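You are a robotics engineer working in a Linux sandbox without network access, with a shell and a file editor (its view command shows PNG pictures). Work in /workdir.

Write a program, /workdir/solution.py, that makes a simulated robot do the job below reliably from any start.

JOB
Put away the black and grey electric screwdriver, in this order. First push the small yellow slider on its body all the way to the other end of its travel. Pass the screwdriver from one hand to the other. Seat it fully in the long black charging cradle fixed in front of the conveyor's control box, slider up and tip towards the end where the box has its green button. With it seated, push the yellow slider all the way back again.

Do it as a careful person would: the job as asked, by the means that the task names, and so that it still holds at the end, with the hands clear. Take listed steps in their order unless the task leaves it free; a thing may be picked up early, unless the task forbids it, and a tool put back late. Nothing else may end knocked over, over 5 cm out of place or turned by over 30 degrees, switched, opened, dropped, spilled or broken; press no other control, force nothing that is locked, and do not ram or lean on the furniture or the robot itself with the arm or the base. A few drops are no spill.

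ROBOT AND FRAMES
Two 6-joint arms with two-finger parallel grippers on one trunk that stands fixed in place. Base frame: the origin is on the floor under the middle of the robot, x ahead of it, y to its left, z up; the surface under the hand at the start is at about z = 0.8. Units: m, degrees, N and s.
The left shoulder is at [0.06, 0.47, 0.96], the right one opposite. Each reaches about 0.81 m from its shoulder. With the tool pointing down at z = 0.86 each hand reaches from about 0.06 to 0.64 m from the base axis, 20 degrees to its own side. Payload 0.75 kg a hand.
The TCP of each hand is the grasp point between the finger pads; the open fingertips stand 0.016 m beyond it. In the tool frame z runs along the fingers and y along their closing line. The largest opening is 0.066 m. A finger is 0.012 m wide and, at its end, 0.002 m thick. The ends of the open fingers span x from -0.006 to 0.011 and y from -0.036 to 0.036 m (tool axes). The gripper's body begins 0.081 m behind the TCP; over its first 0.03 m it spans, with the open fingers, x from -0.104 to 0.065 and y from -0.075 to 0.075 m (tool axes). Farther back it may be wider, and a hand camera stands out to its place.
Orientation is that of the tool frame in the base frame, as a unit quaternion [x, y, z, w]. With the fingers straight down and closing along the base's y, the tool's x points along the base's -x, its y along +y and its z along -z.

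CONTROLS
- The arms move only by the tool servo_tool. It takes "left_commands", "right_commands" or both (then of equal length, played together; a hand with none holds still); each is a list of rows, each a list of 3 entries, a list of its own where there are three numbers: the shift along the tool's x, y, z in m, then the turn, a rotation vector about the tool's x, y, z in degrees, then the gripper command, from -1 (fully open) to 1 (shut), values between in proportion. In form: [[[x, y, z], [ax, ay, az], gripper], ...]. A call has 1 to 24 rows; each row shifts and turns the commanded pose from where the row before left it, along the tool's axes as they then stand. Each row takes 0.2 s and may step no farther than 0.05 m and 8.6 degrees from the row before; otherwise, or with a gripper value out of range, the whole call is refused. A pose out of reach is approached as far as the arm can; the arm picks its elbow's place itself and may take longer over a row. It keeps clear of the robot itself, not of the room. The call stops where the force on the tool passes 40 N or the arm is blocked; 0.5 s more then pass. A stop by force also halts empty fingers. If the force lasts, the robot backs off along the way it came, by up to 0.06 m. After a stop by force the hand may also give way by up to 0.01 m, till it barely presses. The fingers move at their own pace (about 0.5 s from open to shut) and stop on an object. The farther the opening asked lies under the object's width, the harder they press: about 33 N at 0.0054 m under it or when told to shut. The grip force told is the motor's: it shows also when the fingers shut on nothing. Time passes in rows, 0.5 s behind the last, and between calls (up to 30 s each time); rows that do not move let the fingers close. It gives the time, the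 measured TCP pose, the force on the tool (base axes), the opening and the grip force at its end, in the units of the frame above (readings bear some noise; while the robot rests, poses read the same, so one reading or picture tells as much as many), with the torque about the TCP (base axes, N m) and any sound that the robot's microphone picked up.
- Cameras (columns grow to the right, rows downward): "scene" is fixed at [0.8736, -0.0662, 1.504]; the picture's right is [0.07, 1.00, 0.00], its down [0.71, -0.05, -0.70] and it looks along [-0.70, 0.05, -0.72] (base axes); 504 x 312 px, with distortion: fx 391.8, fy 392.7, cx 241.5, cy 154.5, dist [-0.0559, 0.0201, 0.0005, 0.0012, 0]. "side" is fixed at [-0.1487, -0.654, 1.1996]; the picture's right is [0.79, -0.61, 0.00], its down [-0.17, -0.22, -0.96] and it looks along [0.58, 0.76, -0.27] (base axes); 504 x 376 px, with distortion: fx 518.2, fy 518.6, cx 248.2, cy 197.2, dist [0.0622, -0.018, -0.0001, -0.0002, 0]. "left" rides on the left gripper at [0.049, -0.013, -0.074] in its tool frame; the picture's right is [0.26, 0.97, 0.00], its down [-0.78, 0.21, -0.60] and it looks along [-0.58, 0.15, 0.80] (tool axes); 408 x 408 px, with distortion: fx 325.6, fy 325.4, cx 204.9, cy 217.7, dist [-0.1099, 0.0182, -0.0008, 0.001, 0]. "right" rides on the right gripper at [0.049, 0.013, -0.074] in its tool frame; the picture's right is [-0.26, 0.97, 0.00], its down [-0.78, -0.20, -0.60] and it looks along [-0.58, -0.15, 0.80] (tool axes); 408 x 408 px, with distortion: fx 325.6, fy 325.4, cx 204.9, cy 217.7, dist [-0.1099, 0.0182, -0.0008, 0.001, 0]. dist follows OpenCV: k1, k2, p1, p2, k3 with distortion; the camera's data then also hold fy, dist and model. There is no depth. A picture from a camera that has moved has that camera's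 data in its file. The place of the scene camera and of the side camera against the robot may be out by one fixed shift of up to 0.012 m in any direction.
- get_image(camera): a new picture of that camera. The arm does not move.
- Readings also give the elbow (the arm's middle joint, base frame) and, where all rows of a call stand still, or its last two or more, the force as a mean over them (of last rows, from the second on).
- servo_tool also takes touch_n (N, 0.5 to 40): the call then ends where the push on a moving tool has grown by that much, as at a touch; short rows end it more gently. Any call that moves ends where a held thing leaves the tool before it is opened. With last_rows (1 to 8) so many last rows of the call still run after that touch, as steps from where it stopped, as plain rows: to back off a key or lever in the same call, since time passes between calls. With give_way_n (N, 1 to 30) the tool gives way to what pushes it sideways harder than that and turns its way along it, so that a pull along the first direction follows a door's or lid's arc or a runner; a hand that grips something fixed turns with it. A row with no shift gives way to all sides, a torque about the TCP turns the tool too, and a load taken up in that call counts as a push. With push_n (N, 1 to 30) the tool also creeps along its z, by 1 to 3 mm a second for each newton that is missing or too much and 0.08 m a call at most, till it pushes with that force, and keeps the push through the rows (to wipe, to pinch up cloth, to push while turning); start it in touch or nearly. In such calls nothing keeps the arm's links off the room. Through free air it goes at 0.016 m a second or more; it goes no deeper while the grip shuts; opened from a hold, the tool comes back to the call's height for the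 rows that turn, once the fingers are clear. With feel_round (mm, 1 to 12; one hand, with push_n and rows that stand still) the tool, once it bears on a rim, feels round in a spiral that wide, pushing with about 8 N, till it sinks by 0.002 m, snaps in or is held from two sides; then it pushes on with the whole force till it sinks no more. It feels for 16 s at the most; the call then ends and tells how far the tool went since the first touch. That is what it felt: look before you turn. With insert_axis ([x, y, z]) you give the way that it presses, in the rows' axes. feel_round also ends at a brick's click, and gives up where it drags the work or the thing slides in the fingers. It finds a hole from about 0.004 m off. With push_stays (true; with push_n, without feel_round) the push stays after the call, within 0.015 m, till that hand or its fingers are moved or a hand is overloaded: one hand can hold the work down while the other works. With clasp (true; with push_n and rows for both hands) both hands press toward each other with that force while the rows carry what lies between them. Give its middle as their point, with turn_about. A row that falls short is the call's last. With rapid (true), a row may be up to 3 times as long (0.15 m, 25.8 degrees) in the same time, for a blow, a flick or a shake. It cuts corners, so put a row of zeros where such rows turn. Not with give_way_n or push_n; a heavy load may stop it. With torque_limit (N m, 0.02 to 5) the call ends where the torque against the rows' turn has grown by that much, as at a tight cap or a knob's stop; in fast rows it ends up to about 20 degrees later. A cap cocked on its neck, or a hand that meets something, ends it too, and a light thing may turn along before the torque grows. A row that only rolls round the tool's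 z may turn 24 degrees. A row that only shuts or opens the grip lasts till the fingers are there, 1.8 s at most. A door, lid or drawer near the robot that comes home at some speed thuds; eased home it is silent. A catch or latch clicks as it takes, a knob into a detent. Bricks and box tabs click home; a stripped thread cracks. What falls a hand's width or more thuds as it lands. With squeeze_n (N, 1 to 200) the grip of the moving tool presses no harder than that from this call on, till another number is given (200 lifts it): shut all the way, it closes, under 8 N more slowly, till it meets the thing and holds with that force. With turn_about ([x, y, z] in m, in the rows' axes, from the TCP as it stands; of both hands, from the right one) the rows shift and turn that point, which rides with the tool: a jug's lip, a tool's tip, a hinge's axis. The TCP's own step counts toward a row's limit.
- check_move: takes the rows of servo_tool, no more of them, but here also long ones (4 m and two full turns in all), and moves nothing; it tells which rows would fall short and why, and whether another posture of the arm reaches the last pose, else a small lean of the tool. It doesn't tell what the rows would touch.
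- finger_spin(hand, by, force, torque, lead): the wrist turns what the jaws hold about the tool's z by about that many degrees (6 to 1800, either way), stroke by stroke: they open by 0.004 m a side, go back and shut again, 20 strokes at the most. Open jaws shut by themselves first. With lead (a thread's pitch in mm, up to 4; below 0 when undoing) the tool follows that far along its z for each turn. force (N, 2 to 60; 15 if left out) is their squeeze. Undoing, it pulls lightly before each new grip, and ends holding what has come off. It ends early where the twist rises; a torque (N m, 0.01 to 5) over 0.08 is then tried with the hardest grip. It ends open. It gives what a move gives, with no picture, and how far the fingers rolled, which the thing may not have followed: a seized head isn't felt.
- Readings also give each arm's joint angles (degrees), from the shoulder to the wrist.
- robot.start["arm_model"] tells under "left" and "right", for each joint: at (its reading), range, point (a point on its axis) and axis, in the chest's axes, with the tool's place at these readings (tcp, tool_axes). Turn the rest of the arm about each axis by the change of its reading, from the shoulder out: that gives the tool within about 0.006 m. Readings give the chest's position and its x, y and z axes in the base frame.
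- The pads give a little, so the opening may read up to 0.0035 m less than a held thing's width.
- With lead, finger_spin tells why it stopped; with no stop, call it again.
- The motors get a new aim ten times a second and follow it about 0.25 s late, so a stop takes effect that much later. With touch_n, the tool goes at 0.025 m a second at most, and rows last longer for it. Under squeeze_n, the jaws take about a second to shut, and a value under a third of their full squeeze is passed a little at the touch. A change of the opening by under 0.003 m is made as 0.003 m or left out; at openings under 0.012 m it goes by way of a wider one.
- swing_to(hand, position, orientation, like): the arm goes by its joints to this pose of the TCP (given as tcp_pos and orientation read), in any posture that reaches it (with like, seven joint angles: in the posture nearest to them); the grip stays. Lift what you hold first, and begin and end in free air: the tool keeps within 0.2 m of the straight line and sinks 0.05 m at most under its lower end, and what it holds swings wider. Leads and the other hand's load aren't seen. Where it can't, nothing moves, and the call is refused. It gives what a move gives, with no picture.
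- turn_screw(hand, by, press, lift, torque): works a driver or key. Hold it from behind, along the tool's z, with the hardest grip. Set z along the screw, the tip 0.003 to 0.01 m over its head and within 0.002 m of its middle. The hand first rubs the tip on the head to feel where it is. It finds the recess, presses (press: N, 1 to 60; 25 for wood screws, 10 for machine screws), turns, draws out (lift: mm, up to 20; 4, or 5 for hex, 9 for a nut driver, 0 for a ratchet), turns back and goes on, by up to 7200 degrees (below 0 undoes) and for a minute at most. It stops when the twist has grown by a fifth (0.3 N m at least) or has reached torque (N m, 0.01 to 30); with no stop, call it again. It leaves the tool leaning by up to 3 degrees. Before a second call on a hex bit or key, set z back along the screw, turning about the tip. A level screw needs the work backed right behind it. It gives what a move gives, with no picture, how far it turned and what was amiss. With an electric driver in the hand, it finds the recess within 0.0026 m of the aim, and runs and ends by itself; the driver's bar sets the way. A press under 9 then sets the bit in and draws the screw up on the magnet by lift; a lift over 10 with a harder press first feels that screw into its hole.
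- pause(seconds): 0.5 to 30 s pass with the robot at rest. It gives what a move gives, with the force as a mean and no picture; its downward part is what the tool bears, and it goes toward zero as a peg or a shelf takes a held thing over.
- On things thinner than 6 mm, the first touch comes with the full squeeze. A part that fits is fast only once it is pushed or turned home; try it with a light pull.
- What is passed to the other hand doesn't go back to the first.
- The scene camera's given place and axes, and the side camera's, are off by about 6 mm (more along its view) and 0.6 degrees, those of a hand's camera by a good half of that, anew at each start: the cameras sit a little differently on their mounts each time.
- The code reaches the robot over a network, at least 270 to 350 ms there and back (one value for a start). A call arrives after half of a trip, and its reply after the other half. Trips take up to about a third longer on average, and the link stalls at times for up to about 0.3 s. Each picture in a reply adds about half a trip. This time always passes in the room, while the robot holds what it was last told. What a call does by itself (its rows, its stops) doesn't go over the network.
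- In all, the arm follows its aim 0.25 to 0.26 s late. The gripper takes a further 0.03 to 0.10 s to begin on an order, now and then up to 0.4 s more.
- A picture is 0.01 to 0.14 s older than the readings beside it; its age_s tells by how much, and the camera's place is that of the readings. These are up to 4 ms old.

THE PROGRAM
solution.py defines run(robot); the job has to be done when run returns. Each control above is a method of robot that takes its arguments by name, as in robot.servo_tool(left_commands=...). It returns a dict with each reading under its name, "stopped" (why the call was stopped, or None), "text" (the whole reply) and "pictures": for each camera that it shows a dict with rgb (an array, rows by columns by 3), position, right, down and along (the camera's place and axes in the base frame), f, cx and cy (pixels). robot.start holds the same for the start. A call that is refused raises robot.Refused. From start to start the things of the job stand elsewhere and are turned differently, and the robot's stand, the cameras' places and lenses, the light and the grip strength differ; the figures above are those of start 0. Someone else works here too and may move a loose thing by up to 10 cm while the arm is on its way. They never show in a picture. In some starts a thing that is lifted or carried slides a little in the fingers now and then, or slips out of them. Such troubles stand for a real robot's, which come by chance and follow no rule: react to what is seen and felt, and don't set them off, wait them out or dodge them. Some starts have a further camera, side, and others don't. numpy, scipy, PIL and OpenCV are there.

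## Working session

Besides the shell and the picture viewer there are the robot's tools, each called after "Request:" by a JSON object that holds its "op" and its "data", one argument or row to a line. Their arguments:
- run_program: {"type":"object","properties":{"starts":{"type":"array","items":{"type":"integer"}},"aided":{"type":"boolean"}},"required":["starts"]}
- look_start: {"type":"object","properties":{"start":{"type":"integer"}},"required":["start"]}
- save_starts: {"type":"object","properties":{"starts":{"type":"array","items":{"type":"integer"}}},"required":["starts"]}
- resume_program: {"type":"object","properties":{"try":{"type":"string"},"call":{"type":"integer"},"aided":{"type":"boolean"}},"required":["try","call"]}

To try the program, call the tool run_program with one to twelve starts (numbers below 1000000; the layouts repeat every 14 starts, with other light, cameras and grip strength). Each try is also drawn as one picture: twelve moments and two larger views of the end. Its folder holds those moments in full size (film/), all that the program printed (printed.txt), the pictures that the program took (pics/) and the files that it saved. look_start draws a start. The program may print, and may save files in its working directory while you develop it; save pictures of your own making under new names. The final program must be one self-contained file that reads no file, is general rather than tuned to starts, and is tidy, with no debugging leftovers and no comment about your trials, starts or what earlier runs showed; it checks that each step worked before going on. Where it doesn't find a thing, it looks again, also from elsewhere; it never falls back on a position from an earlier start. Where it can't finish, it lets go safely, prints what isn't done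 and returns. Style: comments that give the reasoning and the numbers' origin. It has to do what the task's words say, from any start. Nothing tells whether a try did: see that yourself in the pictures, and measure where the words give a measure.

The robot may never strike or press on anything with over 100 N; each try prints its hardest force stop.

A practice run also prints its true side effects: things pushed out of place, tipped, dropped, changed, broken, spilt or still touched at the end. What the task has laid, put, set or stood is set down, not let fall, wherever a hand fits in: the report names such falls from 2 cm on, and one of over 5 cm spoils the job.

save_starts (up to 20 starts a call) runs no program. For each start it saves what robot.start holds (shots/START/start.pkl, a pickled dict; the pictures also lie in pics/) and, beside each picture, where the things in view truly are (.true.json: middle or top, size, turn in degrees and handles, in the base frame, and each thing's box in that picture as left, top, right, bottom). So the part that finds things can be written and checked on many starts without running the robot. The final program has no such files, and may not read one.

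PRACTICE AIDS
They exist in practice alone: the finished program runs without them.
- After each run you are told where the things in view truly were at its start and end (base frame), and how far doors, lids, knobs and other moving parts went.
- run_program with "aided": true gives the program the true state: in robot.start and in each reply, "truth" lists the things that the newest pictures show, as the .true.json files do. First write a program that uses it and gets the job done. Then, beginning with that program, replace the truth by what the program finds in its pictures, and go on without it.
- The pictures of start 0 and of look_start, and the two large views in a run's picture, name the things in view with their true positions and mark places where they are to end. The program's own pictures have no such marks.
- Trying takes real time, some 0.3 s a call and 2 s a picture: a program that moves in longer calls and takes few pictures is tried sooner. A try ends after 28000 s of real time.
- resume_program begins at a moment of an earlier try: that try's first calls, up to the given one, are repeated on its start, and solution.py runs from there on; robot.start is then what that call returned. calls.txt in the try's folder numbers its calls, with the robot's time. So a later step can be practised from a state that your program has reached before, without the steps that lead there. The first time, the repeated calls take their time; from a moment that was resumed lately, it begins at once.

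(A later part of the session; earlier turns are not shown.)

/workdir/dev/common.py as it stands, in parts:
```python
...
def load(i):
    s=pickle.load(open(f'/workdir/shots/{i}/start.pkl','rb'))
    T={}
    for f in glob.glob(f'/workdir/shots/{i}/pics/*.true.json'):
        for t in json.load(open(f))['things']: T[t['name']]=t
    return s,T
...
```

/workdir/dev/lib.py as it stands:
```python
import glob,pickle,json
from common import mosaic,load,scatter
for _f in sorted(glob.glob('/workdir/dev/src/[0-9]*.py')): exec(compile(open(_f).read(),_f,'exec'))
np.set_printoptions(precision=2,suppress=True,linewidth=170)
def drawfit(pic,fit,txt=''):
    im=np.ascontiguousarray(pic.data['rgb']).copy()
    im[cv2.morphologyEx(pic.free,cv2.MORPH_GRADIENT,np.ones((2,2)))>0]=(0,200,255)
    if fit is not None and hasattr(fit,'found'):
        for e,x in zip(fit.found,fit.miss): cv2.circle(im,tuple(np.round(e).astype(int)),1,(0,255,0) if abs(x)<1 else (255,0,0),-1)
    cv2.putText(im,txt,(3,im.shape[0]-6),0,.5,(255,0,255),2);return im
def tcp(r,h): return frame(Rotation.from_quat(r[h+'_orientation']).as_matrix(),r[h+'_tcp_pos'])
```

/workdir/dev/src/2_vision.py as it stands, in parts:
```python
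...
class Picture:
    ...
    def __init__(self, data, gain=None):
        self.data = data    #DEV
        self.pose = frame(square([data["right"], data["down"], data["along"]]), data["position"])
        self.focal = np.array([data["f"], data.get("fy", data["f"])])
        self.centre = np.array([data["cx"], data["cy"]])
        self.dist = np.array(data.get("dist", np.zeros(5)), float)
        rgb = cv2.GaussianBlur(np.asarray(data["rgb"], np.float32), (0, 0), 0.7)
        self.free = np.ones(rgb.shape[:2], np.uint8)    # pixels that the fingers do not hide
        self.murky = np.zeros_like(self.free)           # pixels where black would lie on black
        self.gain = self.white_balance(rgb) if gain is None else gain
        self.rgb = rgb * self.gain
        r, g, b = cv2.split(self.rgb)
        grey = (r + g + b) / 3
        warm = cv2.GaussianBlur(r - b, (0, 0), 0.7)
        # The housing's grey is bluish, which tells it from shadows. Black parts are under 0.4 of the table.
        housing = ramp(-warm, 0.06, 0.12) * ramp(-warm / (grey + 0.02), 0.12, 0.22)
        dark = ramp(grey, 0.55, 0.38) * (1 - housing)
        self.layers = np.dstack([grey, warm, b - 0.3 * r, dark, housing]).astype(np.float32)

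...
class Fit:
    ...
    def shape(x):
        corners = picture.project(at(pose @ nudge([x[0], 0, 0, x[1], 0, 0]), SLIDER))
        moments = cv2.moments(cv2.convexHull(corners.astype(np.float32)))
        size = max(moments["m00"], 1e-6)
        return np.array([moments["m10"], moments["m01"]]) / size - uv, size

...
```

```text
truly, at the end (base frame, m): screwdriver direction slider middle [0.518, -0.012, 0.853], slid to 0.0 (shut 0.0, open 0.009); electric screwdriver middle [0.518, -0.049, 0.831], turned -90.0 degrees; charging cradle top [0.517, -0.05, 0.812], turned -90.0 degrees; contact block slider middle [0.536, -0.51, 0.845], slid to 0.045 (shut 0.0, open 0.045); lid middle [0.628, -0.41, 0.943], turned -90.0 degrees; emergency stop button middle [0.615, -0.263, 0.884], slid to 0.0 (shut 0.0, open 0.006); belt speed dial middle [0.588, -0.202, 0.87], turned to 0.0 degrees (shut -135.0, open 135.0); black test lead middle [0.539, -0.594, 0.866]; detergent bottle middle [0.628, -0.41, 0.874], turned -90.0 degrees; belt direction switch middle [0.588, -0.147, 0.87], turned to 45.0 degrees (shut -45.0, open 45.0); pan head screw middle [0.506, 0.106, 0.807], turned 9.0 degrees; pan head screw middle [0.497, 0.093, 0.807], turned -62.0 degrees; pan head screw middle [0.508, 0.092, 0.807], turned 155.0 degrees; pan head screw middle [0.494, 0.081, 0.807], turned 137.0 degrees; pan head screw middle [0.522, 0.103, 0.807], turned 61.0 degrees; test supply switch middle [0.48, -0.695, 0.884], turned to -45.0 degrees (shut -45.0, open 45.0)
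truly, parts that move: screwdriver direction slider slides from 0 (shut) to 9 (open) mm: 0 at the start, 0 to 9 on the way, 0 at the end; screwdriver chuck slides from 0 (shut) to 3 (open) mm: -0 at the start, -0 to -0 on the way, -0 at the end; screwdriver bit turns from 0 (shut) to 360 (open) degrees: 0 at the start, 0 to 0 on the way, -0 at the end; red stop button slides from 0 (shut) to 4 (open) mm: -0 at the start, -0 to -0 on the way, -0 at the end; green start button slides from 0 (shut) to 4 (open) mm: -0 at the start, -0 to -0 on the way, -0 at the end; belt direction switch turns from -45 (shut) to 45 (open) degrees: 45 at the start, 45 to 45 on the way, 45 at the end; belt speed dial turns from -135 (shut) to 135 (open) degrees: 0 at the start, 0 to 0 on the way, 0 at the end; main switch turns from 0 (shut) to 90 (open) degrees: 90 at the start, 90 to 90 on the way, 90 at the end
Done.

start 111: the program ran to its end; ended at 231 s after 118 calls; force stops 0; side effects: none; picture: runs/024_start111/film.png
truly, at the start (base frame, m): screwdriver direction slider middle [0.416, 0.013, 0.841], slid to 0.0 (shut 0.0, open 0.009); electric screwdriver middle [0.43, -0.021, 0.819], turned -68.0 degrees; charging cradle top [0.567, -0.15, 0.812], turned -90.0 degrees; screwdriver bit middle [0.383, 0.094, 0.819], turned to 0.0 degrees (shut 0.0, open 360.0); screwdriver chuck middle [0.392, 0.07, 0.819], slid to -0.0 (shut 0.0, open 0.003); green start button middle [0.638, -0.148, 0.866], slid to -0.0 (shut 0.0, open 0.004); red stop button middle [0.638, -0.195, 0.866], slid to -0.0 (shut 0.0, open 0.004); belt direction switch middle [0.638, -0.247, 0.87], turned to 45.0 degrees (shut -45.0, open 45.0); belt speed dial middle [0.638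, -0.302, 0.87], turned to 0.0 degrees (shut -135.0, open 135.0); steel screw dish middle [0.655, -0.05, 0.809], turned -90.0 degrees; main switch middle [0.692, -0.29, 0.87], turned to 90.0 degrees (shut 0.0, open 90.0); emergency stop button middle [0.665, -0.363, 0.884], slid to 0.0 (shut 0.0, open 0.006)
truly, at the end (base frame, m): screwdriver direction slider middle [0.568, -0.112, 0.853], slid to 0.0001 (shut 0.0, open 0.009); electric screwdriver middle [0.568, -0.149, 0.831], turned -90.0 degrees; charging cradle top [0.567, -0.15, 0.812], turned -90.0 degrees; belt speed dial middle [0.638, -0.302, 0.87], turned to 0.0 degrees (shut -135.0, open 135.0); belt direction switch middle [0.638, -0.247, 0.87], turned to 45.0 degrees (shut -45.0, open 45.0); emergency stop button middle [0.665, -0.363, 0.884], slid to 0.0 (shut 0.0, open 0.006); red stop button middle [0.638, -0.195, 0.866], slid to -0.0 (shut 0.0, open 0.004); lid middle [0.678, -0.51, 0.943], turned -90.0 degrees; contact block slider middle [0.586, -0.61, 0.845], slid to 0.045 (shut 0.0, open 0.045); green start button middle [0.638, -0.148, 0.866], slid to -0.0 (shut 0.0, open 0.004); main switch middle [0.692, -0.29, 0.87], turned to 90.0 degrees (shut 0.0, open 90.0); yellow code scanner middle [0.585, 0.61, 0.813], turned -90.0 degrees; scan button middle [0.585, 0.622, 0.826], slid to -0.0 (shut 0.0, open 0.002); detergent bottle middle [0.678, -0.51, 0.874], turned -90.0 degrees; screwdriver chuck middle [0.568, -0.05, 0.831], slid to -0.0 (shut 0.0, open 0.003)
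truly, parts that move: screwdriver direction slider slides from 0 (shut) to 9 (open) mm: 0 at the start, 0 to 9 on the way, 0.1 at the end; screwdriver bit turns from 0 (shut) to 360 (open) degrees: 0 at the start, 0 to 0 on the way, 0 at the end; screwdriver chuck slides from 0 (shut) to 3 (open) mm: -0 at the start, -0 to -0 on the way, -0 at the end; green start button slides from 0 (shut) to 4 (open) mm: -0 at the start, -0 to -0 on the way, -0 at the end; red stop button slides from 0 (shut) to 4 (open) mm: -0 at the start, -0 to -0 on the way, -0 at the end; belt direction switch turns from -45 (shut) to 45 (open) degrees: 45 at the start, 45 to 45 on the way, 45 at the end; belt speed dial turns from -135 (shut) to 135 (open) degrees: 0 at the start, 0 to 0 on the way, 0 at the end; main switch turns from 0 (shut) to 90 (open) degrees: 90 at the start, 90 to 90 on the way, 90 at the end
Starting over from where things are: the screwdriver does not sit as it did in the left hand
Done.

start 112: the program ran to its end; ended at 182 s after 90 calls; force stops 0; side effects: none; picture: runs/024_start112/film.png
truly, at the start (base frame, m): screwdriver direction slider middle [0.316, 0.063, 0.841], slid to 0.0 (shut 0.0, open 0.009); electric screwdriver middle [0.353, 0.069, 0.819], turned 10.0 degrees; charging cradle top [0.517, -0.15, 0.812], turned -90.0 degrees; screwdriver chuck middle [0.255, 0.052, 0.819], slid to -0.0 (shut 0.0, open 0.003); screwdriver bit middle [0.23, 0.048, 0.819], turned to -0.0 degrees (shut 0.0, open 360.0); green start button middle [0.588, -0.148, 0.866], slid to -0.0 (shut 0.0, open 0.004); red stop button middle [0.588, -0.195, 0.866], slid to -0.0 (shut 0.0, open 0.004); belt direction switch middle [0.588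, -0.247, 0.87], turned to 45.0 degrees (shut -45.0, open 45.0); belt speed dial middle [0.588, -0.302, 0.87], turned to 0.0 degrees (shut -135.0, open 135.0); main switch middle [0.642, -0.29, 0.87], turned to 90.0 degrees (shut 0.0, open 90.0); emergency stop button middle [0.615, -0.363, 0.884], slid to 0.0 (shut 0.0, open 0.006); steel screw dish middle [0.605, 0.136, 0.809], turned -90.0 degrees
truly, at the end (base frame, m): screwdriver direction slider middle [0.518, -0.113, 0.853], slid to 0.0 (shut 0.0, open 0.009); electric screwdriver middle [0.518, -0.15, 0.831], turned -90.0 degrees; charging cradle top [0.517, -0.15, 0.812], turned -90.0 degrees; belt speed dial middle [0.588, -0.302, 0.87], turned to 0.0 degrees (shut -135.0, open 135.0); emergency stop button middle [0.615, -0.363, 0.884], slid to 0.0 (shut 0.0, open 0.006); belt direction switch middle [0.588, -0.247, 0.87], turned to 45.0 degrees (shut -45.0, open 45.0); red stop button middle [0.588, -0.195, 0.866], slid to -0.0 (shut 0.0, open 0.004); lid middle [0.628, -0.51, 0.943], turned -90.0 degrees; main switch middle [0.642, -0.29, 0.87], turned to 90.0 degrees (shut 0.0, open 90.0); contact block slider middle [0.536, -0.61, 0.845], slid to 0.045 (shut 0.0, open 0.045); green start button middle [0.588, -0.148, 0.866], slid to -0.0 (shut 0.0, open 0.004); detergent bottle middle [0.628, -0.51, 0.874], turned -90.0 degrees; screwdriver chuck middle [0.519, -0.051, 0.831], slid to -0.0 (shut 0.0, open 0.003); steel screw dish middle [0.605, 0.136, 0.809], turned -90.0 degrees; black test lead middle [0.539, -0.694, 0.866]; screwdriver bit middle [0.519, -0.025, 0.831], turned to -0.0 degrees (shut 0.0, open 360.0)
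truly, parts that move: screwdriver direction slider slides from 0 (shut) to 9 (open) mm: 0 at the start, 0 to 9 on the way, 0 at the end; screwdriver chuck slides from 0 (shut) to 3 (open) mm: -0 at the start, -0 to -0 on the way, -0 at the end; screwdriver bit turns from 0 (shut) to 360 (open) degrees: -0 at the start, -0 to -0 on the way, -0 at the end; green start button slides from 0 (shut) to 4 (open) mm: -0 at the start, -0 to -0 on the way, -0 at the end; red stop button slides from 0 (shut) to 4 (open) mm: -0 at the start, -0 to -0 on the way, -0 at the end; belt direction switch turns from -45 (shut) to 45 (open) degrees: 45 at the start, 45 to 45 on the way, 45 at the end; belt speed dial turns from -135 (shut) to 135 (open) degrees: 0 at the start, 0 to 0 on the way, 0 at the end; main switch turns from 0 (shut) to 90 (open) degrees: 90 at the start, 90 to 90 on the way, 90 at the end
Done.

start 113: the program ran to its end; ended at 169 s after 85 calls; force stops 0; side effects: none; picture: runs/024_start113/film.png
truly, at the start (base frame, m): screwdriver direction slider middle [0.407, 0.184, 0.841], slid to 0.0 (shut 0.0, open 0.009); electric screwdriver middle [0.423, 0.151, 0.819], turned -65.0 degrees; charging cradle top [0.517, -0.1, 0.812], turned -90.0 degrees; screwdriver chuck middle [0.381, 0.24, 0.819], slid to -0.0 (shut 0.0, open 0.003); screwdriver bit middle [0.371, 0.264, 0.819], turned to 0.0 degrees (shut 0.0, open 360.0); green start button middle [0.588, -0.098, 0.866], slid to -0.0 (shut 0.0, open 0.004); red stop button middle [0.588, -0.145, 0.866], slid to -0.0 (shut 0.0, open 0.004); belt direction switch middle [0.588, -0.197, 0.87], turned to 45.0 degrees (shut -45.0, open 45.0); belt speed dial middle [0.588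, -0.252, 0.87], turned to 0.0 degrees (shut -135.0, open 135.0); pan head screw middle [0.595, 0.109, 0.807], turned -62.0 degrees; pan head screw middle [0.605, 0.108, 0.807], turned 155.0 degrees; steel screw dish middle [0.605, 0.101, 0.809], turned -90.0 degrees; pan head screw middle [0.616, 0.109, 0.807], turned -68.0 degrees; pan head screw middle [0.615, 0.097, 0.807], turned 142.0 degrees; pan head screw middle [0.62, 0.087, 0.807], turned 168.0 degrees; main switch middle [0.642, -0.24, 0.87], turned to 90.0 degrees (shut 0.0, open 90.0)
truly, at the end (base frame, m): screwdriver direction slider middle [0.516, -0.064, 0.853], slid to 0.0 (shut 0.0, open 0.009); electric screwdriver middle [0.516, -0.101, 0.831], turned -90.0 degrees; charging cradle top [0.517, -0.1, 0.812], turned -90.0 degrees; belt speed dial middle [0.588, -0.252, 0.87], turned to 0.0 degrees (shut -135.0, open 135.0); emergency stop button middle [0.615, -0.313, 0.884], slid to 0.0 (shut 0.0, open 0.006); contact block slider middle [0.536, -0.56, 0.845], slid to 0.045 (shut 0.0, open 0.045); lid middle [0.628, -0.46, 0.943], turned -90.0 degrees; belt direction switch middle [0.588, -0.197, 0.87], turned to 45.0 degrees (shut -45.0, open 45.0); detergent bottle middle [0.628, -0.46, 0.874], turned -90.0 degrees; red stop button middle [0.588, -0.145, 0.866], slid to -0.0 (shut 0.0, open 0.004); main switch middle [0.642, -0.24, 0.87], turned to 90.0 degrees (shut 0.0, open 90.0); black test lead middle [0.539, -0.644, 0.866]; green start button middle [0.588, -0.098, 0.866], slid to -0.0 (shut 0.0, open 0.004); yellow code scanner middle [0.535, 0.66, 0.813], turned -90.0 degrees; screwdriver bit middle [0.516, 0.023, 0.831], turned to 0.0 degrees (shut 0.0, open 360.0); pan head screw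 middle [0.595, 0.109, 0.807], turned -62.0 degrees
truly, parts that move: screwdriver direction slider slides from 0 (shut) to 9 (open) mm: 0 at the start, 0 to 9 on the way, 0 at the end; screwdriver chuck slides from 0 (shut) to 3 (open) mm: -0 at the start, -0 to -0 on the way, -0 at the end; screwdriver bit turns from 0 (shut) to 360 (open) degrees: 0 at the start, 0 to 0 on the way, 0 at the end; green start button slides from 0 (shut) to 4 (open) mm: -0 at the start, -0 to -0 on the way, -0 at the end; red stop button slides from 0 (shut) to 4 (open) mm: -0 at the start, -0 to -0 on the way, -0 at the end; belt direction switch turns from -45 (shut) to 45 (open) degrees: 45 at the start, 45 to 45 on the way, 45 at the end; belt speed dial turns from -135 (shut) to 135 (open) degrees: 0 at the start, 0 to 0 on the way, 0 at the end; main switch turns from 0 (shut) to 90 (open) degrees: 90 at the start, 90 to 90 on the way, 90 at the end
Done.

start 114: the program ran to its end; ended at 180 s after 90 calls; force stops 0; side effects: none; picture: runs/024_start114/film.png
truly, at the start (base frame, m): screwdriver direction slider middle [0.351, 0.341, 0.841], slid to 0.0 (shut 0.0, open 0.009); electric screwdriver middle [0.362, 0.305, 0.819], turned -73.0 degrees; charging cradle top [0.517, -0.1, 0.812], turned -90.0 degrees; screwdriver bit middle [0.326, 0.425, 0.819], turned to -0.0 degrees (shut 0.0, open 360.0); screwdriver chuck middle [0.334, 0.4, 0.819], slid to -0.0 (shut 0.0, open 0.003); yellow code scanner middle [0.535, 0.66, 0.813], turned -90.0 degrees; green start button middle [0.588, -0.098, 0.866], slid to -0.0 (shut 0.0, open 0.004); red stop button middle [0.588, -0.145, 0.866], slid to -0.0 (shut 0.0, open 0.004); belt direction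 switch middle [0.588, -0.197, 0.87], turned to 45.0 degrees (shut -45.0, open 45.0); steel screw dish middle [0.605, 0.184, 0.809], turned -90.0 degrees; sponge middle [0.53, 0.765, 0.816]; belt speed dial middle [0.588, -0.252, 0.87], turned to 0.0 degrees (shut -135.0, open 135.0); radio power key middle [0.817, 0.386, 0.936], slid to -0.0 (shut 0.0, open 0.001); radio fm key middle [0.815, 0.396, 0.92], slid to -0.0 (shut 0.0, open 0.001); radio am key middle [0.813, 0.377, 0.92], slid to -0.0 (shut 0.0, open 0.001); radio aux key middle [0.813, 0.396, 0.904], slid to -0.0 (shut 0.0, open 0.001)
truly, at the end (base frame, m): screwdriver direction slider middle [0.518, -0.065, 0.853], slid to 0.0 (shut 0.0, open 0.009); electric screwdriver middle [0.518, -0.102, 0.831], turned -90.0 degrees; charging cradle top [0.517, -0.1, 0.812], turned -90.0 degrees; belt speed dial middle [0.588, -0.252, 0.87], turned to 0.0 degrees (shut -135.0, open 135.0); emergency stop button middle [0.615, -0.313, 0.884], slid to 0.0 (shut 0.0, open 0.006); contact block slider middle [0.536, -0.56, 0.845], slid to 0.045 (shut 0.0, open 0.045); lid middle [0.628, -0.46, 0.943], turned -90.0 degrees; belt direction switch middle [0.588, -0.197, 0.87], turned to 45.0 degrees (shut -45.0, open 45.0); detergent bottle middle [0.628, -0.46, 0.874], turned -90.0 degrees; red stop button middle [0.588, -0.145, 0.866], slid to -0.0 (shut 0.0, open 0.004); main switch middle [0.642, -0.24, 0.87], turned to 90.0 degrees (shut 0.0, open 90.0); black test lead middle [0.539, -0.644, 0.866]; steel screw dish middle [0.605, 0.184, 0.809], turned -90.0 degrees; green start button middle [0.588, -0.098, 0.866], slid to -0.0 (shut 0.0, open 0.004); yellow code scanner middle [0.535, 0.66, 0.813], turned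 -90.0 degrees; screwdriver bit middle [0.518, 0.023, 0.831], turned to 0.0 degrees (shut 0.0, open 360.0)
truly, parts that move: screwdriver direction slider slides from 0 (shut) to 9 (open) mm: 0 at the start, 0 to 9 on the way, 0 at the end; screwdriver bit turns from 0 (shut) to 360 (open) degrees: -0 at the start, -0 to -0 on the way, 0 at the end; screwdriver chuck slides from 0 (shut) to 3 (open) mm: -0 at the start, -0 to -0 on the way, -0 at the end; green start button slides from 0 (shut) to 4 (open) mm: -0 at the start, -0 to -0 on the way, -0 at the end; red stop button slides from 0 (shut) to 4 (open) mm: -0 at the start, -0 to -0 on the way, -0 at the end; belt direction switch turns from -45 (shut) to 45 (open) degrees: 45 at the start, 45 to 45 on the way, 45 at the end; belt speed dial turns from -135 (shut) to 135 (open) degrees: 0 at the start, 0 to 0 on the way, 0 at the end; radio power key slides from 0 (shut) to 1 (open) mm: -0 at the start, -0 to -0 on the way, -0 at the end
Done.

start 115: the program ran to its end; ended at 199 s after 97 calls; force stops 0; side effects: none; picture: runs/024_start115/film.png
truly, at the start (base frame, m): screwdriver direction slider middle [0.326, 0.14, 0.841], slid to 0.0 (shut 0.0, open 0.009); electric screwdriver middle [0.354, 0.117, 0.819], turned -39.0 degrees; charging cradle top [0.517, -0.1, 0.812], turned -90.0 degrees; screwdriver chuck middle [0.277, 0.179, 0.819], slid to -0.0 (shut 0.0, open 0.003); screwdriver bit middle [0.257, 0.195, 0.819], turned to 0.0 degrees (shut 0.0, open 360.0); green start button middle [0.588, -0.098, 0.866], slid to -0.0 (shut 0.0, open 0.004); red stop button middle [0.588, -0.145, 0.866], slid to -0.0 (shut 0.0, open 0.004); belt direction switch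 middle [0.588, -0.197, 0.87], turned to 45.0 degrees (shut -45.0, open 45.0); belt speed dial middle [0.588, -0.252, 0.87], turned to 0.0 degrees (shut -135.0, open 135.0); main switch middle [0.642, -0.24, 0.87], turned to 90.0 degrees (shut 0.0, open 90.0); emergency stop button middle [0.615, -0.313, 0.884], slid to 0.0 (shut 0.0, open 0.006); pan head screw middle [0.591, 0.189, 0.807], turned 137.0 degrees; steel screw dish middle [0.605, 0.193, 0.809], turned -90.0 degrees
truly, at the end (base frame, m): screwdriver direction slider middle [0.516, -0.065, 0.853], slid to 0.0001 (shut 0.0, open 0.009); electric screwdriver middle [0.516, -0.102, 0.831], turned -90.0 degrees; charging cradle top [0.517, -0.1, 0.812], turned -90.0 degrees; belt speed dial middle [0.588, -0.252, 0.87], turned to 0.0 degrees (shut -135.0, open 135.0); emergency stop button middle [0.615, -0.313, 0.884], slid to 0.0 (shut 0.0, open 0.006); contact block slider middle [0.536, -0.56, 0.845], slid to 0.045 (shut 0.0, open 0.045); lid middle [0.628, -0.46, 0.943], turned -90.0 degrees; belt direction switch middle [0.588, -0.197, 0.87], turned to 45.0 degrees (shut -45.0, open 45.0); detergent bottle middle [0.628, -0.46, 0.874], turned -90.0 degrees; red stop button middle [0.588, -0.145, 0.866], slid to -0.0 (shut 0.0, open 0.004); main switch middle [0.642, -0.24, 0.87], turned to 90.0 degrees (shut 0.0, open 90.0); pan head screw middle [0.591, 0.189, 0.807], turned 137.0 degrees; black test lead middle [0.539, -0.644, 0.866]; steel screw dish middle [0.605, 0.193, 0.809], turned -90.0 degrees; green start button middle [0.588, -0.098, 0.866], slid to -0.0 (shut 0.0, open 0.004); yellow code scanner middle [0.535, 0.66, 0.813], turned -90.0 degrees
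truly, parts that move: screwdriver direction slider slides from 0 (shut) to 9 (open) mm: 0 at the start, 0 to 9 on the way, 0.1 at the end; screwdriver chuck slides from 0 (shut) to 3 (open) mm: -0 at the start, -0 to -0 on the way, -0 at the end; screwdriver bit turns from 0 (shut) to 360 (open) degrees: 0 at the start, 0 to 0 on the way, 0 at the end; green start button slides from 0 (shut) to 4 (open) mm: -0 at the start, -0 to -0 on the way, -0 at the end; red stop button slides from 0 (shut) to 4 (open) mm: -0 at the start, -0 to -0 on the way, -0 at the end; belt direction switch turns from -45 (shut) to 45 (open) degrees: 45 at the start, 45 to 45 on the way, 45 at the end; belt speed dial turns from -135 (shut) to 135 (open) degrees: 0 at the start, 0 to 0 on the way, 0 at the end; main switch turns from 0 (shut) to 90 (open) degrees: 90 at the start, 90 to 90 on the way, 90 at the end
Done.

start 116: the program ran to its end; ended at 180 s after 88 calls; force stops 0; side effects: none; picture: runs/024_start116/film.png
truly, at the start (base frame, m): screwdriver direction slider middle [0.319, -0.068, 0.841], slid to 0.0 (shut 0.0, open 0.009); electric screwdriver middle [0.356, -0.068, 0.819], turned 0.0 degrees; charging cradle top [0.517, -0.15, 0.812], turned -90.0 degrees; screwdriver chuck middle [0.257, -0.069, 0.819], slid to -0.0 (shut 0.0, open 0.003); screwdriver bit middle [0.231, -0.069, 0.819], turned to -0.0 degrees (shut 0.0, open 360.0); belt direction switch middle [0.588, -0.247, 0.87], turned to 45.0 degrees (shut -45.0, open 45.0); belt speed dial middle [0.588, -0.302, 0.87], turned to 0.0 degrees (shut -135.0, open 135.0); red stop button middle [0.588, -0.195, 0.866], slid to -0.0 (shut 0.0, open 0.004); green start button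 middle [0.588, -0.148, 0.866], slid to -0.0 (shut 0.0, open 0.004); emergency stop button middle [0.615, -0.363, 0.884], slid to 0.0 (shut 0.0, open 0.006); main switch middle [0.642, -0.29, 0.87], turned to 90.0 degrees (shut 0.0, open 90.0); steel screw dish middle [0.637, -0.015, 0.809], turned -90.0 degrees; detergent bottle middle [0.628, -0.51, 0.874], turned -90.0 degrees
truly, at the end (base frame, m): screwdriver direction slider middle [0.518, -0.114, 0.853], slid to 0.0001 (shut 0.0, open 0.009); electric screwdriver middle [0.518, -0.151, 0.831], turned -90.0 degrees; charging cradle top [0.517, -0.15, 0.812], turned -90.0 degrees; belt speed dial middle [0.588, -0.302, 0.87], turned to 0.0 degrees (shut -135.0, open 135.0); belt direction switch middle [0.588, -0.247, 0.87], turned to 45.0 degrees (shut -45.0, open 45.0); emergency stop button middle [0.615, -0.363, 0.884], slid to 0.0 (shut 0.0, open 0.006); red stop button middle [0.588, -0.195, 0.866], slid to -0.0 (shut 0.0, open 0.004); lid middle [0.628, -0.51, 0.943], turned -90.0 degrees; main switch middle [0.642, -0.29, 0.87], turned to 90.0 degrees (shut 0.0, open 90.0); contact block slider middle [0.536, -0.61, 0.845], slid to 0.045 (shut 0.0, open 0.045); green start button middle [0.588, -0.148, 0.866], slid to -0.0 (shut 0.0, open 0.004); detergent bottle middle [0.628, -0.51, 0.874], turned -90.0 degrees; yellow code scanner middle [0.535, 0.61, 0.813], turned -90.0 degrees; screwdriver chuck middle [0.518, -0.052, 0.831], slid to -0.0 (shut 0.0, open 0.003); screwdriver bit middle [0.518, -0.027, 0.831], turned to -0.0 degrees (shut 0.0, open 360.0); black test lead middle [0.539, -0.694, 0.866]
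truly, parts that move: screwdriver direction slider slides from 0 (shut) to 9 (open) mm: 0 at the start, 0 to 9 on the way, 0.1 at the end; screwdriver chuck slides from 0 (shut) to 3 (open) mm: -0 at the start, -0 to -0 on the way, -0 at the end; screwdriver bit turns from 0 (shut) to 360 (open) degrees: -0 at the start, -0 to -0 on the way, -0 at the end; belt direction switch turns from -45 (shut) to 45 (open) degrees: 45 at the start, 45 to 45 on the way, 45 at the end; belt speed dial turns from -135 (shut) to 135 (open) degrees: 0 at the start, 0 to 0 on the way, 0 at the end; red stop button slides from 0 (shut) to 4 (open) mm: -0 at the start, -0 to -0 on the way, -0 at the end; green start button slides from 0 (shut) to 4 (open) mm: -0 at the start, -0 to -0 on the way, -0 at the end; emergency stop button slides from 0 (shut) to 6 (open) mm: 0 at the start, 0 to 0 on the way, 0 at the end
Done.

start 117: the program ran to its end; ended at 190 s after 93 calls; force stops 0; side effects: none; picture: runs/024_start117/film.png
truly, at the start (base frame, m): screwdriver direction slider middle [0.306, -0.078, 0.841], slid to 0.0 (shut 0.0, open 0.009); electric screwdriver middle [0.317, -0.114, 0.819], turned -72.0 degrees; charging cradle top [0.567, -0.15, 0.812], turned -90.0 degrees; screwdriver bit middle [0.279, 0.005, 0.819], turned to -0.0 degrees (shut 0.0, open 360.0); screwdriver chuck middle [0.287, -0.019, 0.819], slid to -0.0 (shut 0.0, open 0.003); pan head screw middle [0.528, -0.019, 0.807], turned 137.0 degrees; pan head screw middle [0.531, -0.007, 0.807], turned -62.0 degrees; pan head screw middle [0.54, 0.006, 0.807], turned 9.0 degrees; pan head screw middle [0.542, -0.008, 0.807], turned 155.0 degrees; pan head screw middle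 [0.539, -0.021, 0.807], turned 19.0 degrees; steel screw dish middle [0.542, -0.015, 0.809], turned -90.0 degrees; pan head screw middle [0.552, -0.019, 0.807], turned 142.0 degrees; pan head screw middle [0.553, -0.007, 0.807], turned -68.0 degrees; pan head screw middle [0.556, 0.003, 0.807], turned 61.0 degrees; pan head screw middle [0.557, -0.029, 0.807], turned 168.0 degrees; pan head screw middle [0.563, -0.02, 0.807], turned 111.0 degrees
truly, at the end (base frame, m): screwdriver direction slider middle [0.568, -0.115, 0.853], slid to -0.0 (shut 0.0, open 0.009); electric screwdriver middle [0.568, -0.152, 0.831], turned -90.0 degrees; charging cradle top [0.567, -0.15, 0.812], turned -90.0 degrees; belt speed dial middle [0.638, -0.302, 0.87], turned to 0.0 degrees (shut -135.0, open 135.0); belt direction switch middle [0.638, -0.247, 0.87], turned to 45.0 degrees (shut -45.0, open 45.0); emergency stop button middle [0.665, -0.363, 0.884], slid to 0.0 (shut 0.0, open 0.006); red stop button middle [0.638, -0.195, 0.866], slid to -0.0 (shut 0.0, open 0.004); contact block slider middle [0.586, -0.61, 0.845], slid to 0.045 (shut 0.0, open 0.045); lid middle [0.678, -0.51, 0.943], turned -90.0 degrees; main switch middle [0.692, -0.29, 0.87], turned to 90.0 degrees (shut 0.0, open 90.0); green start button middle [0.638, -0.148, 0.866], slid to -0.0 (shut 0.0, open 0.004); detergent bottle middle [0.678, -0.51, 0.874], turned -90.0 degrees; yellow code scanner middle [0.585, 0.61, 0.813], turned -90.0 degrees; scan button middle [0.585, 0.622, 0.826], slid to -0.0 (shut 0.0, open 0.002); screwdriver chuck middle [0.568, -0.053, 0.831], slid to -0.0 (shut 0.0, open 0.003)
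truly, parts that move: screwdriver direction slider slides from 0 (shut) to 9 (open) mm: 0 at the start, 0 to 9 on the way, -0 at the end; screwdriver bit turns from 0 (shut) to 360 (open) degrees: -0 at the start, -0 to -0 on the way, 0 at the end; screwdriver chuck slides from 0 (shut) to 3 (open) mm: -0 at the start, -0 to -0 on the way, -0 at the end; belt speed dial turns from -135 (shut) to 135 (open) degrees: 0 at the start, 0 to 0 on the way, 0 at the end; belt direction switch turns from -45 (shut) to 45 (open) degrees: 45 at the start, 45 to 45 on the way, 45 at the end; emergency stop button slides from 0 (shut) to 6 (open) mm: 0 at the start, 0 to 0 on the way, 0 at the end; red stop button slides from 0 (shut) to 4 (open) mm: -0 at the start, -0 to -0 on the way, -0 at the end; scan button slides from 0 (shut) to 2 (open) mm: -0 at the start, -0 to -0 on the way, -0 at the end
Done.

start 118: the program ran to its end; ended at 199 s after 101 calls; force stops 1, the hardest at 40 N; side effects: none; picture: runs/024_start118/film.png
truly, at the start (base frame, m): screwdriver direction slider middle [0.369, -0.006, 0.841], slid to 0.0 (shut 0.0, open 0.009); electric screwdriver middle [0.359, -0.042, 0.819], turned -106.0 degrees; charging cradle top [0.567, -0.05, 0.812], turned -90.0 degrees; screwdriver bit middle [0.394, 0.078, 0.819], turned to 0.0 degrees (shut 0.0, open 360.0); screwdriver chuck middle [0.387, 0.053, 0.819], slid to -0.0 (shut 0.0, open 0.003); pan head screw middle [0.57, 0.081, 0.807], turned 137.0 degrees; steel screw dish middle [0.584, 0.085, 0.809], turned -90.0 degrees; green start button middle [0.638, -0.048, 0.866], slid to -0.0 (shut 0.0, open 0.004); red stop button middle [0.638, -0.095, 0.866], slid to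 -0.0 (shut 0.0, open 0.004); belt speed dial middle [0.638, -0.202, 0.87], turned to 0.0 degrees (shut -135.0, open 135.0); belt direction switch middle [0.638, -0.147, 0.87], turned to 45.0 degrees (shut -45.0, open 45.0); emergency stop button middle [0.665, -0.263, 0.884], slid to 0.0 (shut 0.0, open 0.006)
truly, at the end (base frame, m): screwdriver direction slider middle [0.568, -0.008, 0.853], slid to 0.0 (shut 0.0, open 0.009); electric screwdriver middle [0.568, -0.045, 0.831], turned -90.0 degrees; charging cradle top [0.567, -0.05, 0.812], turned -90.0 degrees; contact block slider middle [0.586, -0.51, 0.845], slid to 0.045 (shut 0.0, open 0.045); lid middle [0.678, -0.41, 0.943], turned -90.0 degrees; black test lead middle [0.589, -0.594, 0.866]; emergency stop button middle [0.665, -0.263, 0.884], slid to 0.0 (shut 0.0, open 0.006); belt speed dial middle [0.638, -0.202, 0.87], turned to 0.0 degrees (shut -135.0, open 135.0); detergent bottle middle [0.678, -0.41, 0.874], turned -90.0 degrees; test supply switch middle [0.53, -0.695, 0.884], turned to -45.0 degrees (shut -45.0, open 45.0); belt direction switch middle [0.638, -0.147, 0.87], turned to 45.0 degrees (shut -45.0, open 45.0); screwdriver bit middle [0.568, 0.079, 0.831], turned to 0.0 degrees (shut 0.0, open 360.0); cross screwdriver middle [0.43, -0.74, 0.815], turned -86.0 degrees; antistatic brush middle [0.35, -0.731, 0.805], turned -96.0 degrees; screwdriver chuck middle [0.568, 0.054, 0.831], slid to -0.0 (shut 0.0, open 0.003); steel screw dish middle [0.584, 0.085, 0.809], turned -90.0 degrees
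truly, parts that move: screwdriver direction slider slides from 0 (shut) to 9 (open) mm: 0 at the start, 0 to 9 on the way, 0 at the end; screwdriver bit turns from 0 (shut) to 360 (open) degrees: 0 at the start, 0 to 0 on the way, 0 at the end; screwdriver chuck slides from 0 (shut) to 3 (open) mm: -0 at the start, -0 to -0 on the way, -0 at the end; green start button slides from 0 (shut) to 4 (open) mm: -0 at the start, -0 to -0 on the way, -0 at the end; red stop button slides from 0 (shut) to 4 (open) mm: -0 at the start, -0 to -0 on the way, -0 at the end; belt speed dial turns from -135 (shut) to 135 (open) degrees: 0 at the start, 0 to 0 on the way, 0 at the end; belt direction switch turns from -45 (shut) to 45 (open) degrees: 45 at the start, 45 to 45 on the way, 45 at the end; emergency stop button slides from 0 (shut) to 6 (open) mm: 0 at the start, 0 to 0 on the way, 0 at the end
Starting over from where things are: stopped in row 15 (right hand): the force on the tool passed its limit at 40 N (the readings are from after the stop); the commanded pose is now the measured one
Done.
```

View /workdir/runs/024_start118/film.png

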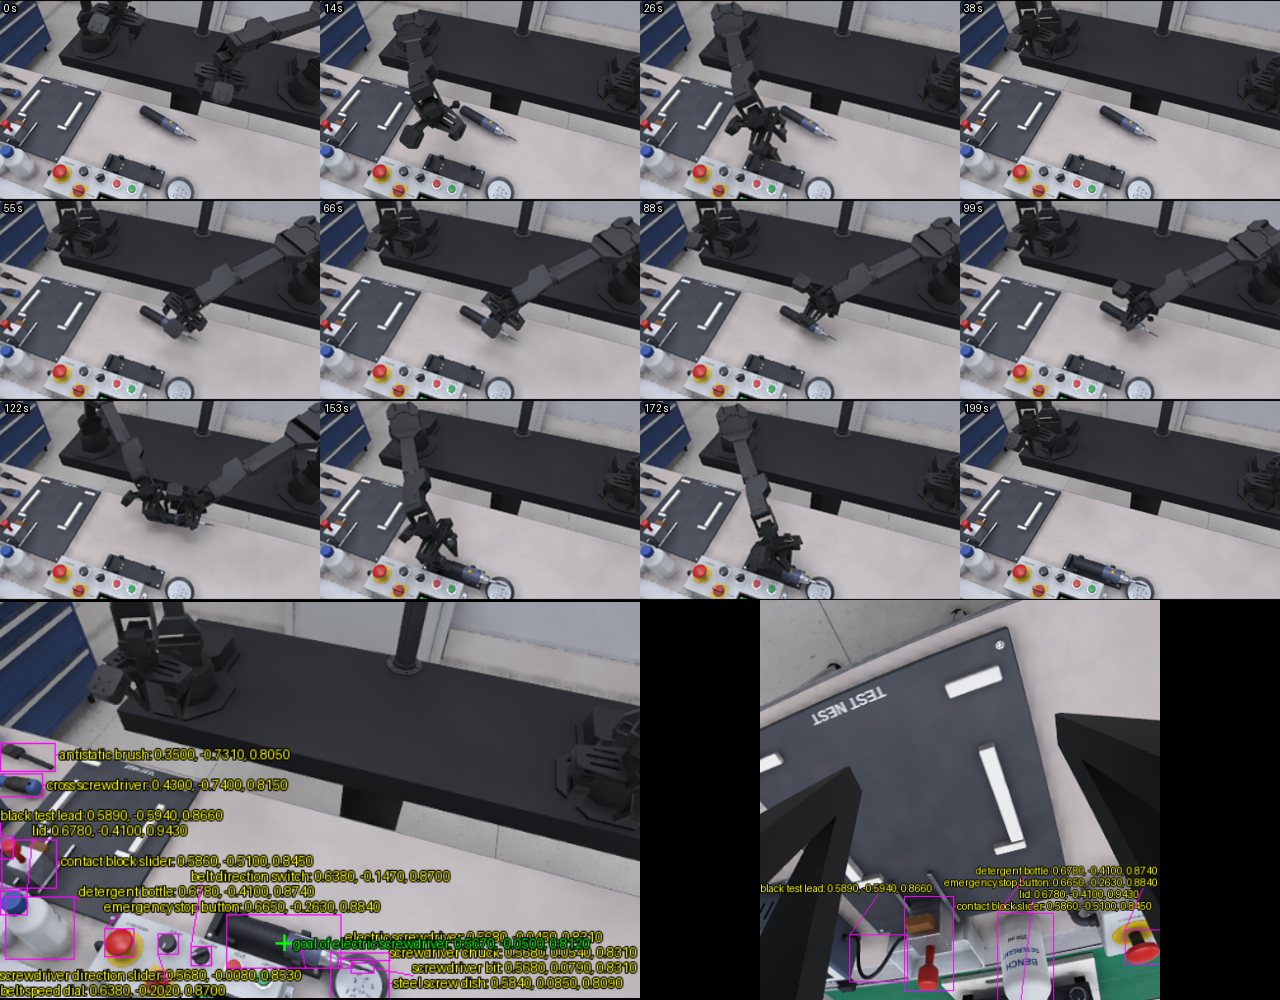

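```bash
cd /workdir/runs/024_start118; cut -c1-200 calls.txt | sed -n 58,101p; ls pics | grep png | tr '\n' ' '; cd /workdir/dev; cat build.sh tr.sh v1.py; grep -n "trace(" src/*.py | cut -c1-200
```

```text
58 101.9 s get_image
59 107.8 s servo_tool
60 110.0 s servo_tool
61 110.3 s get_image
62 113.9 s servo_tool
63 114.2 s get_image
64 117.5 s servo_tool
65 119.3 s servo_tool
66 119.7 s get_image
67 122.2 s servo_tool
68 122.5 s get_image
69 124.4 s servo_tool
70 127.2 s servo_tool
71 132.7 s servo_tool
72 133.1 s get_image
73 137.4 s servo_tool
74 139.3 s servo_tool
75 139.6 s get_image
76 143.5 s servo_tool
77 145.4 s servo_tool
78 148.6 s servo_tool
79 150.1 s servo_tool
80 153.1 s servo_tool
81 154.8 s servo_tool
82 156.7 s servo_tool
83 157.1 s get_image
84 163.2 s servo_tool
85 163.6 s get_image
86 166.0 s servo_tool
87 166.3 s get_image
88 168.3 s servo_tool
89 170.2 s servo_tool
90 172.3 s servo_tool
91 174.3 s servo_tool
92 176.2 s servo_tool
93 178.1 s servo_tool
94 179.9 s servo_tool
95 181.9 s servo_tool
96 184.4 s servo_tool
97 186.1 s servo_tool
98 186.4 s get_image
99 192.5 s servo_tool
100 192.9 s get_image
101 198.7 s servo_tool
000_left.png 000_right.png 000_scene.png 000_side.png 002_scene.png 003_side.png 004_right.png 005_left.png 008_right.png 010_scene.png 011_side.png 012_right.png 013_left.png 016_right.png 020_right.png 023_right.png 026_scene.png 027_side.png 028_left.png 029_right.png 032_left.png 033_left.png 035_left.png 038_left.png 040_left.png 059_left.png 063_left.png 065_left.png 069_left.png 073_left.png 077_right.png 080_right.png 083_right.png 086_right.png 091_right.png 094_right.png 104_right.png 107_right.png 109_right.png 122_right.png 125_right.png #!/bin/sh
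cd /workdir/dev; cat src/[1-4]*.py devlog.py > ../solution.py; cd ..; python -c "import solution"
#!/bin/sh
# tr.sh run pattern
grep -E "$2" /workdir/runs/$1/trace.txt | sed 's/np.float64//g' | cut -c1-${3:-170}
from lib import *
import sys
def pics(run):
    for tag,name,data,gain,pose,mount,width,guess,murky in pickle.load(open(f'../runs/{run}/pics.pkl','rb')):
        pic=Picture(data,gain);pic.pose=pose;pic.free=1-pic.cover([at(inv(mount),s) for s in finger_solids(width)],4);pic.mount=mount;pic.width=width;pic.name=name
        if isinstance(murky,np.ndarray): pic.murky=murky
        yield tag,pic,guess
def one(tag,pic,guess):
    if 'cradle' in tag:
        f=fit_cradle(pic,inv(pic.pose)@guess);return drawfit(pic,f,f'{tag} {f.support:.2f} {f.count}')
    f=fit_driver(pic,inv(pic.pose)@guess)
    return drawfit(pic,f,f'{tag[:8]} {f.support:.2f} {f.count} {f.likeness:.2f} {1000*(f.slider or 0):.1f}')
if __name__=='__main__':
  import re
  ims=[]
  for a in sys.argv[1:]:
    run,_,rg=a.partition(':');rs=[[int(x) for x in r.split('-')] for r in rg.split(',')] if rg else [[0,9999]]
    for tag,pic,guess in pics(run):
        n=int(re.match(r'\d+',tag)[0])
        if any(r[0]<=n<=r[-1] for r in rs): ims.append(one(tag,pic,guess))
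  mosaic(ims,6 if len(ims)>8 else min(4,len(ims)),'a.png',.7 if len(ims)>8 else 1)
src/3_arm.py:166:        trace("JOINTWAY", self.name, self.joints, end)
src/3_arm.py:200:        trace("play", self.name, len(rows), "dq", path[-1] - path[0], "short", (path[-1] - self.joints)[:3], "mm", 1000 * (self.forward(path[-1])[0] - self.told)[:3, 3], self.reply[se
src/3_arm.py:236:                trace("mount", self.name, fit.support, 1000 * six_of(inv(self.told_mount) @ self.mount))
src/4_job.py:111:        trace("hints", [(round(float(s), 2), p[:3, 3]) for s, p in hints if p is not None])
src/4_job.py:115:            trace("peer", place, score)
src/4_job.py:138:            trace("cradle", fit.support, fit.count, show(picture.pose @ fit.pose))
src/4_job.py:152:            trace("unsure", fit.support, fit.count, fit.slider)
src/4_job.py:156:        trace("see", arm.name, "OK" if fit.sure else "FAIL", round(fit.support, 2), fit.count, "slider", fit.slider, show(picture.pose @ fit.pose), "tip", 1000 * at(inv(picture.pose @
src/4_job.py:214:        trace("seat?", 1000 * (at(off, SLIDER_FRONT * X) - SLIDER_FRONT * X), show(off), truth(arm.reply))
src/4_job.py:284:            trace("push", 1000 * travel, 1000 * height, truth(arm.reply))
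src/4_job.py:317:        trace("width", arm.width)
src/4_job.py:343:        trace("slid", six_of(inv(arm.pose @ arm.load) @ self.driver) * [1000, 1000, 1000, 57, 57, 57], arm.width)
src/4_job.py:383:        trace("lowered", show(inv(seat) @ arm.pose @ arm.load), truth(arm.reply))
src/4_job.py:492:                trace("AWKWARD", trouble, truth(job.left.reply))
src/4_job.py:496:            trace("TROUBLE", trouble, truth(job.left.reply))
```

```bash
cd /workdir/runs/024_start118; head -24 calls.txt; python - <<'E'
import cv2,numpy as np,json
ims=[]
for n in ['002_scene','008_right','010_scene','011_side','012_right','016_right','020_right','023_right']:
    im=cv2.imread(f'pics/{n}.png');im=cv2.resize(im,(int(im.shape[1]*340/im.shape[0]),340))
    c=np.zeros((340,550,3),np.uint8);c[:,:im.shape[1]]=im[:,:550];cv2.putText(c,n,(5,20),0,.7,(0,255,255),2);ims.append(c)
    d=json.load(open(f'pics/{n}.json'));print(n,d['position'],d['along'])
ims.append(ims[0]*0)
cv2.imwrite('/workdir/view/a.png',np.vstack([np.hstack(ims[i:i+3]) for i in (0,3,6)]))
E
cd /workdir/dev; ./build.sh
```

```text
1 3.3 s servo_tool
2 3.7 s get_image
3 4.2 s get_image
4 4.7 s get_image
5 5.2 s get_image
6 9.2 s servo_tool
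7 9.5 s get_image
8 13.5 s servo_tool
9 13.8 s get_image
10 14.4 s get_image
11 15.0 s get_image
12 15.4 s get_image
13 19.7 s servo_tool
14 20.1 s get_image
15 25.9 s servo_tool
16 28.5 s servo_tool
17 28.8 s get_image
18 31.1 s servo_tool
19 31.5 s get_image
20 37.2 s servo_tool
21 37.6 s get_image
22 38.1 s get_image
23 38.6 s get_image
24 39.0 s get_image
002_scene [0.8116, 0.0764, 1.5425] [-0.5872, -0.1949, -0.7856]
008_right [0.4327, -0.1431, 1.0415] [0.5355, 0.2451, -0.8082]
010_scene [0.8116, 0.0764, 1.5425] [-0.5872, -0.1949, -0.7856]
011_side [0.8699, -0.5502, 1.1315] [-0.6744, 0.6979, -0.2409]
012_right [0.4716, -0.0843, 1.0337] [0.4585, -0.0727, -0.8857]
016_right [0.432, -0.1431, 1.0451] [0.5455, 0.2538, -0.7988]
020_right [0.5394, -0.0381, 1.0155] [0.0491, -0.136, -0.9895]
023_right [0.5417, -0.0684, 0.9803] [0.1346, -0.1054, -0.9852]
```

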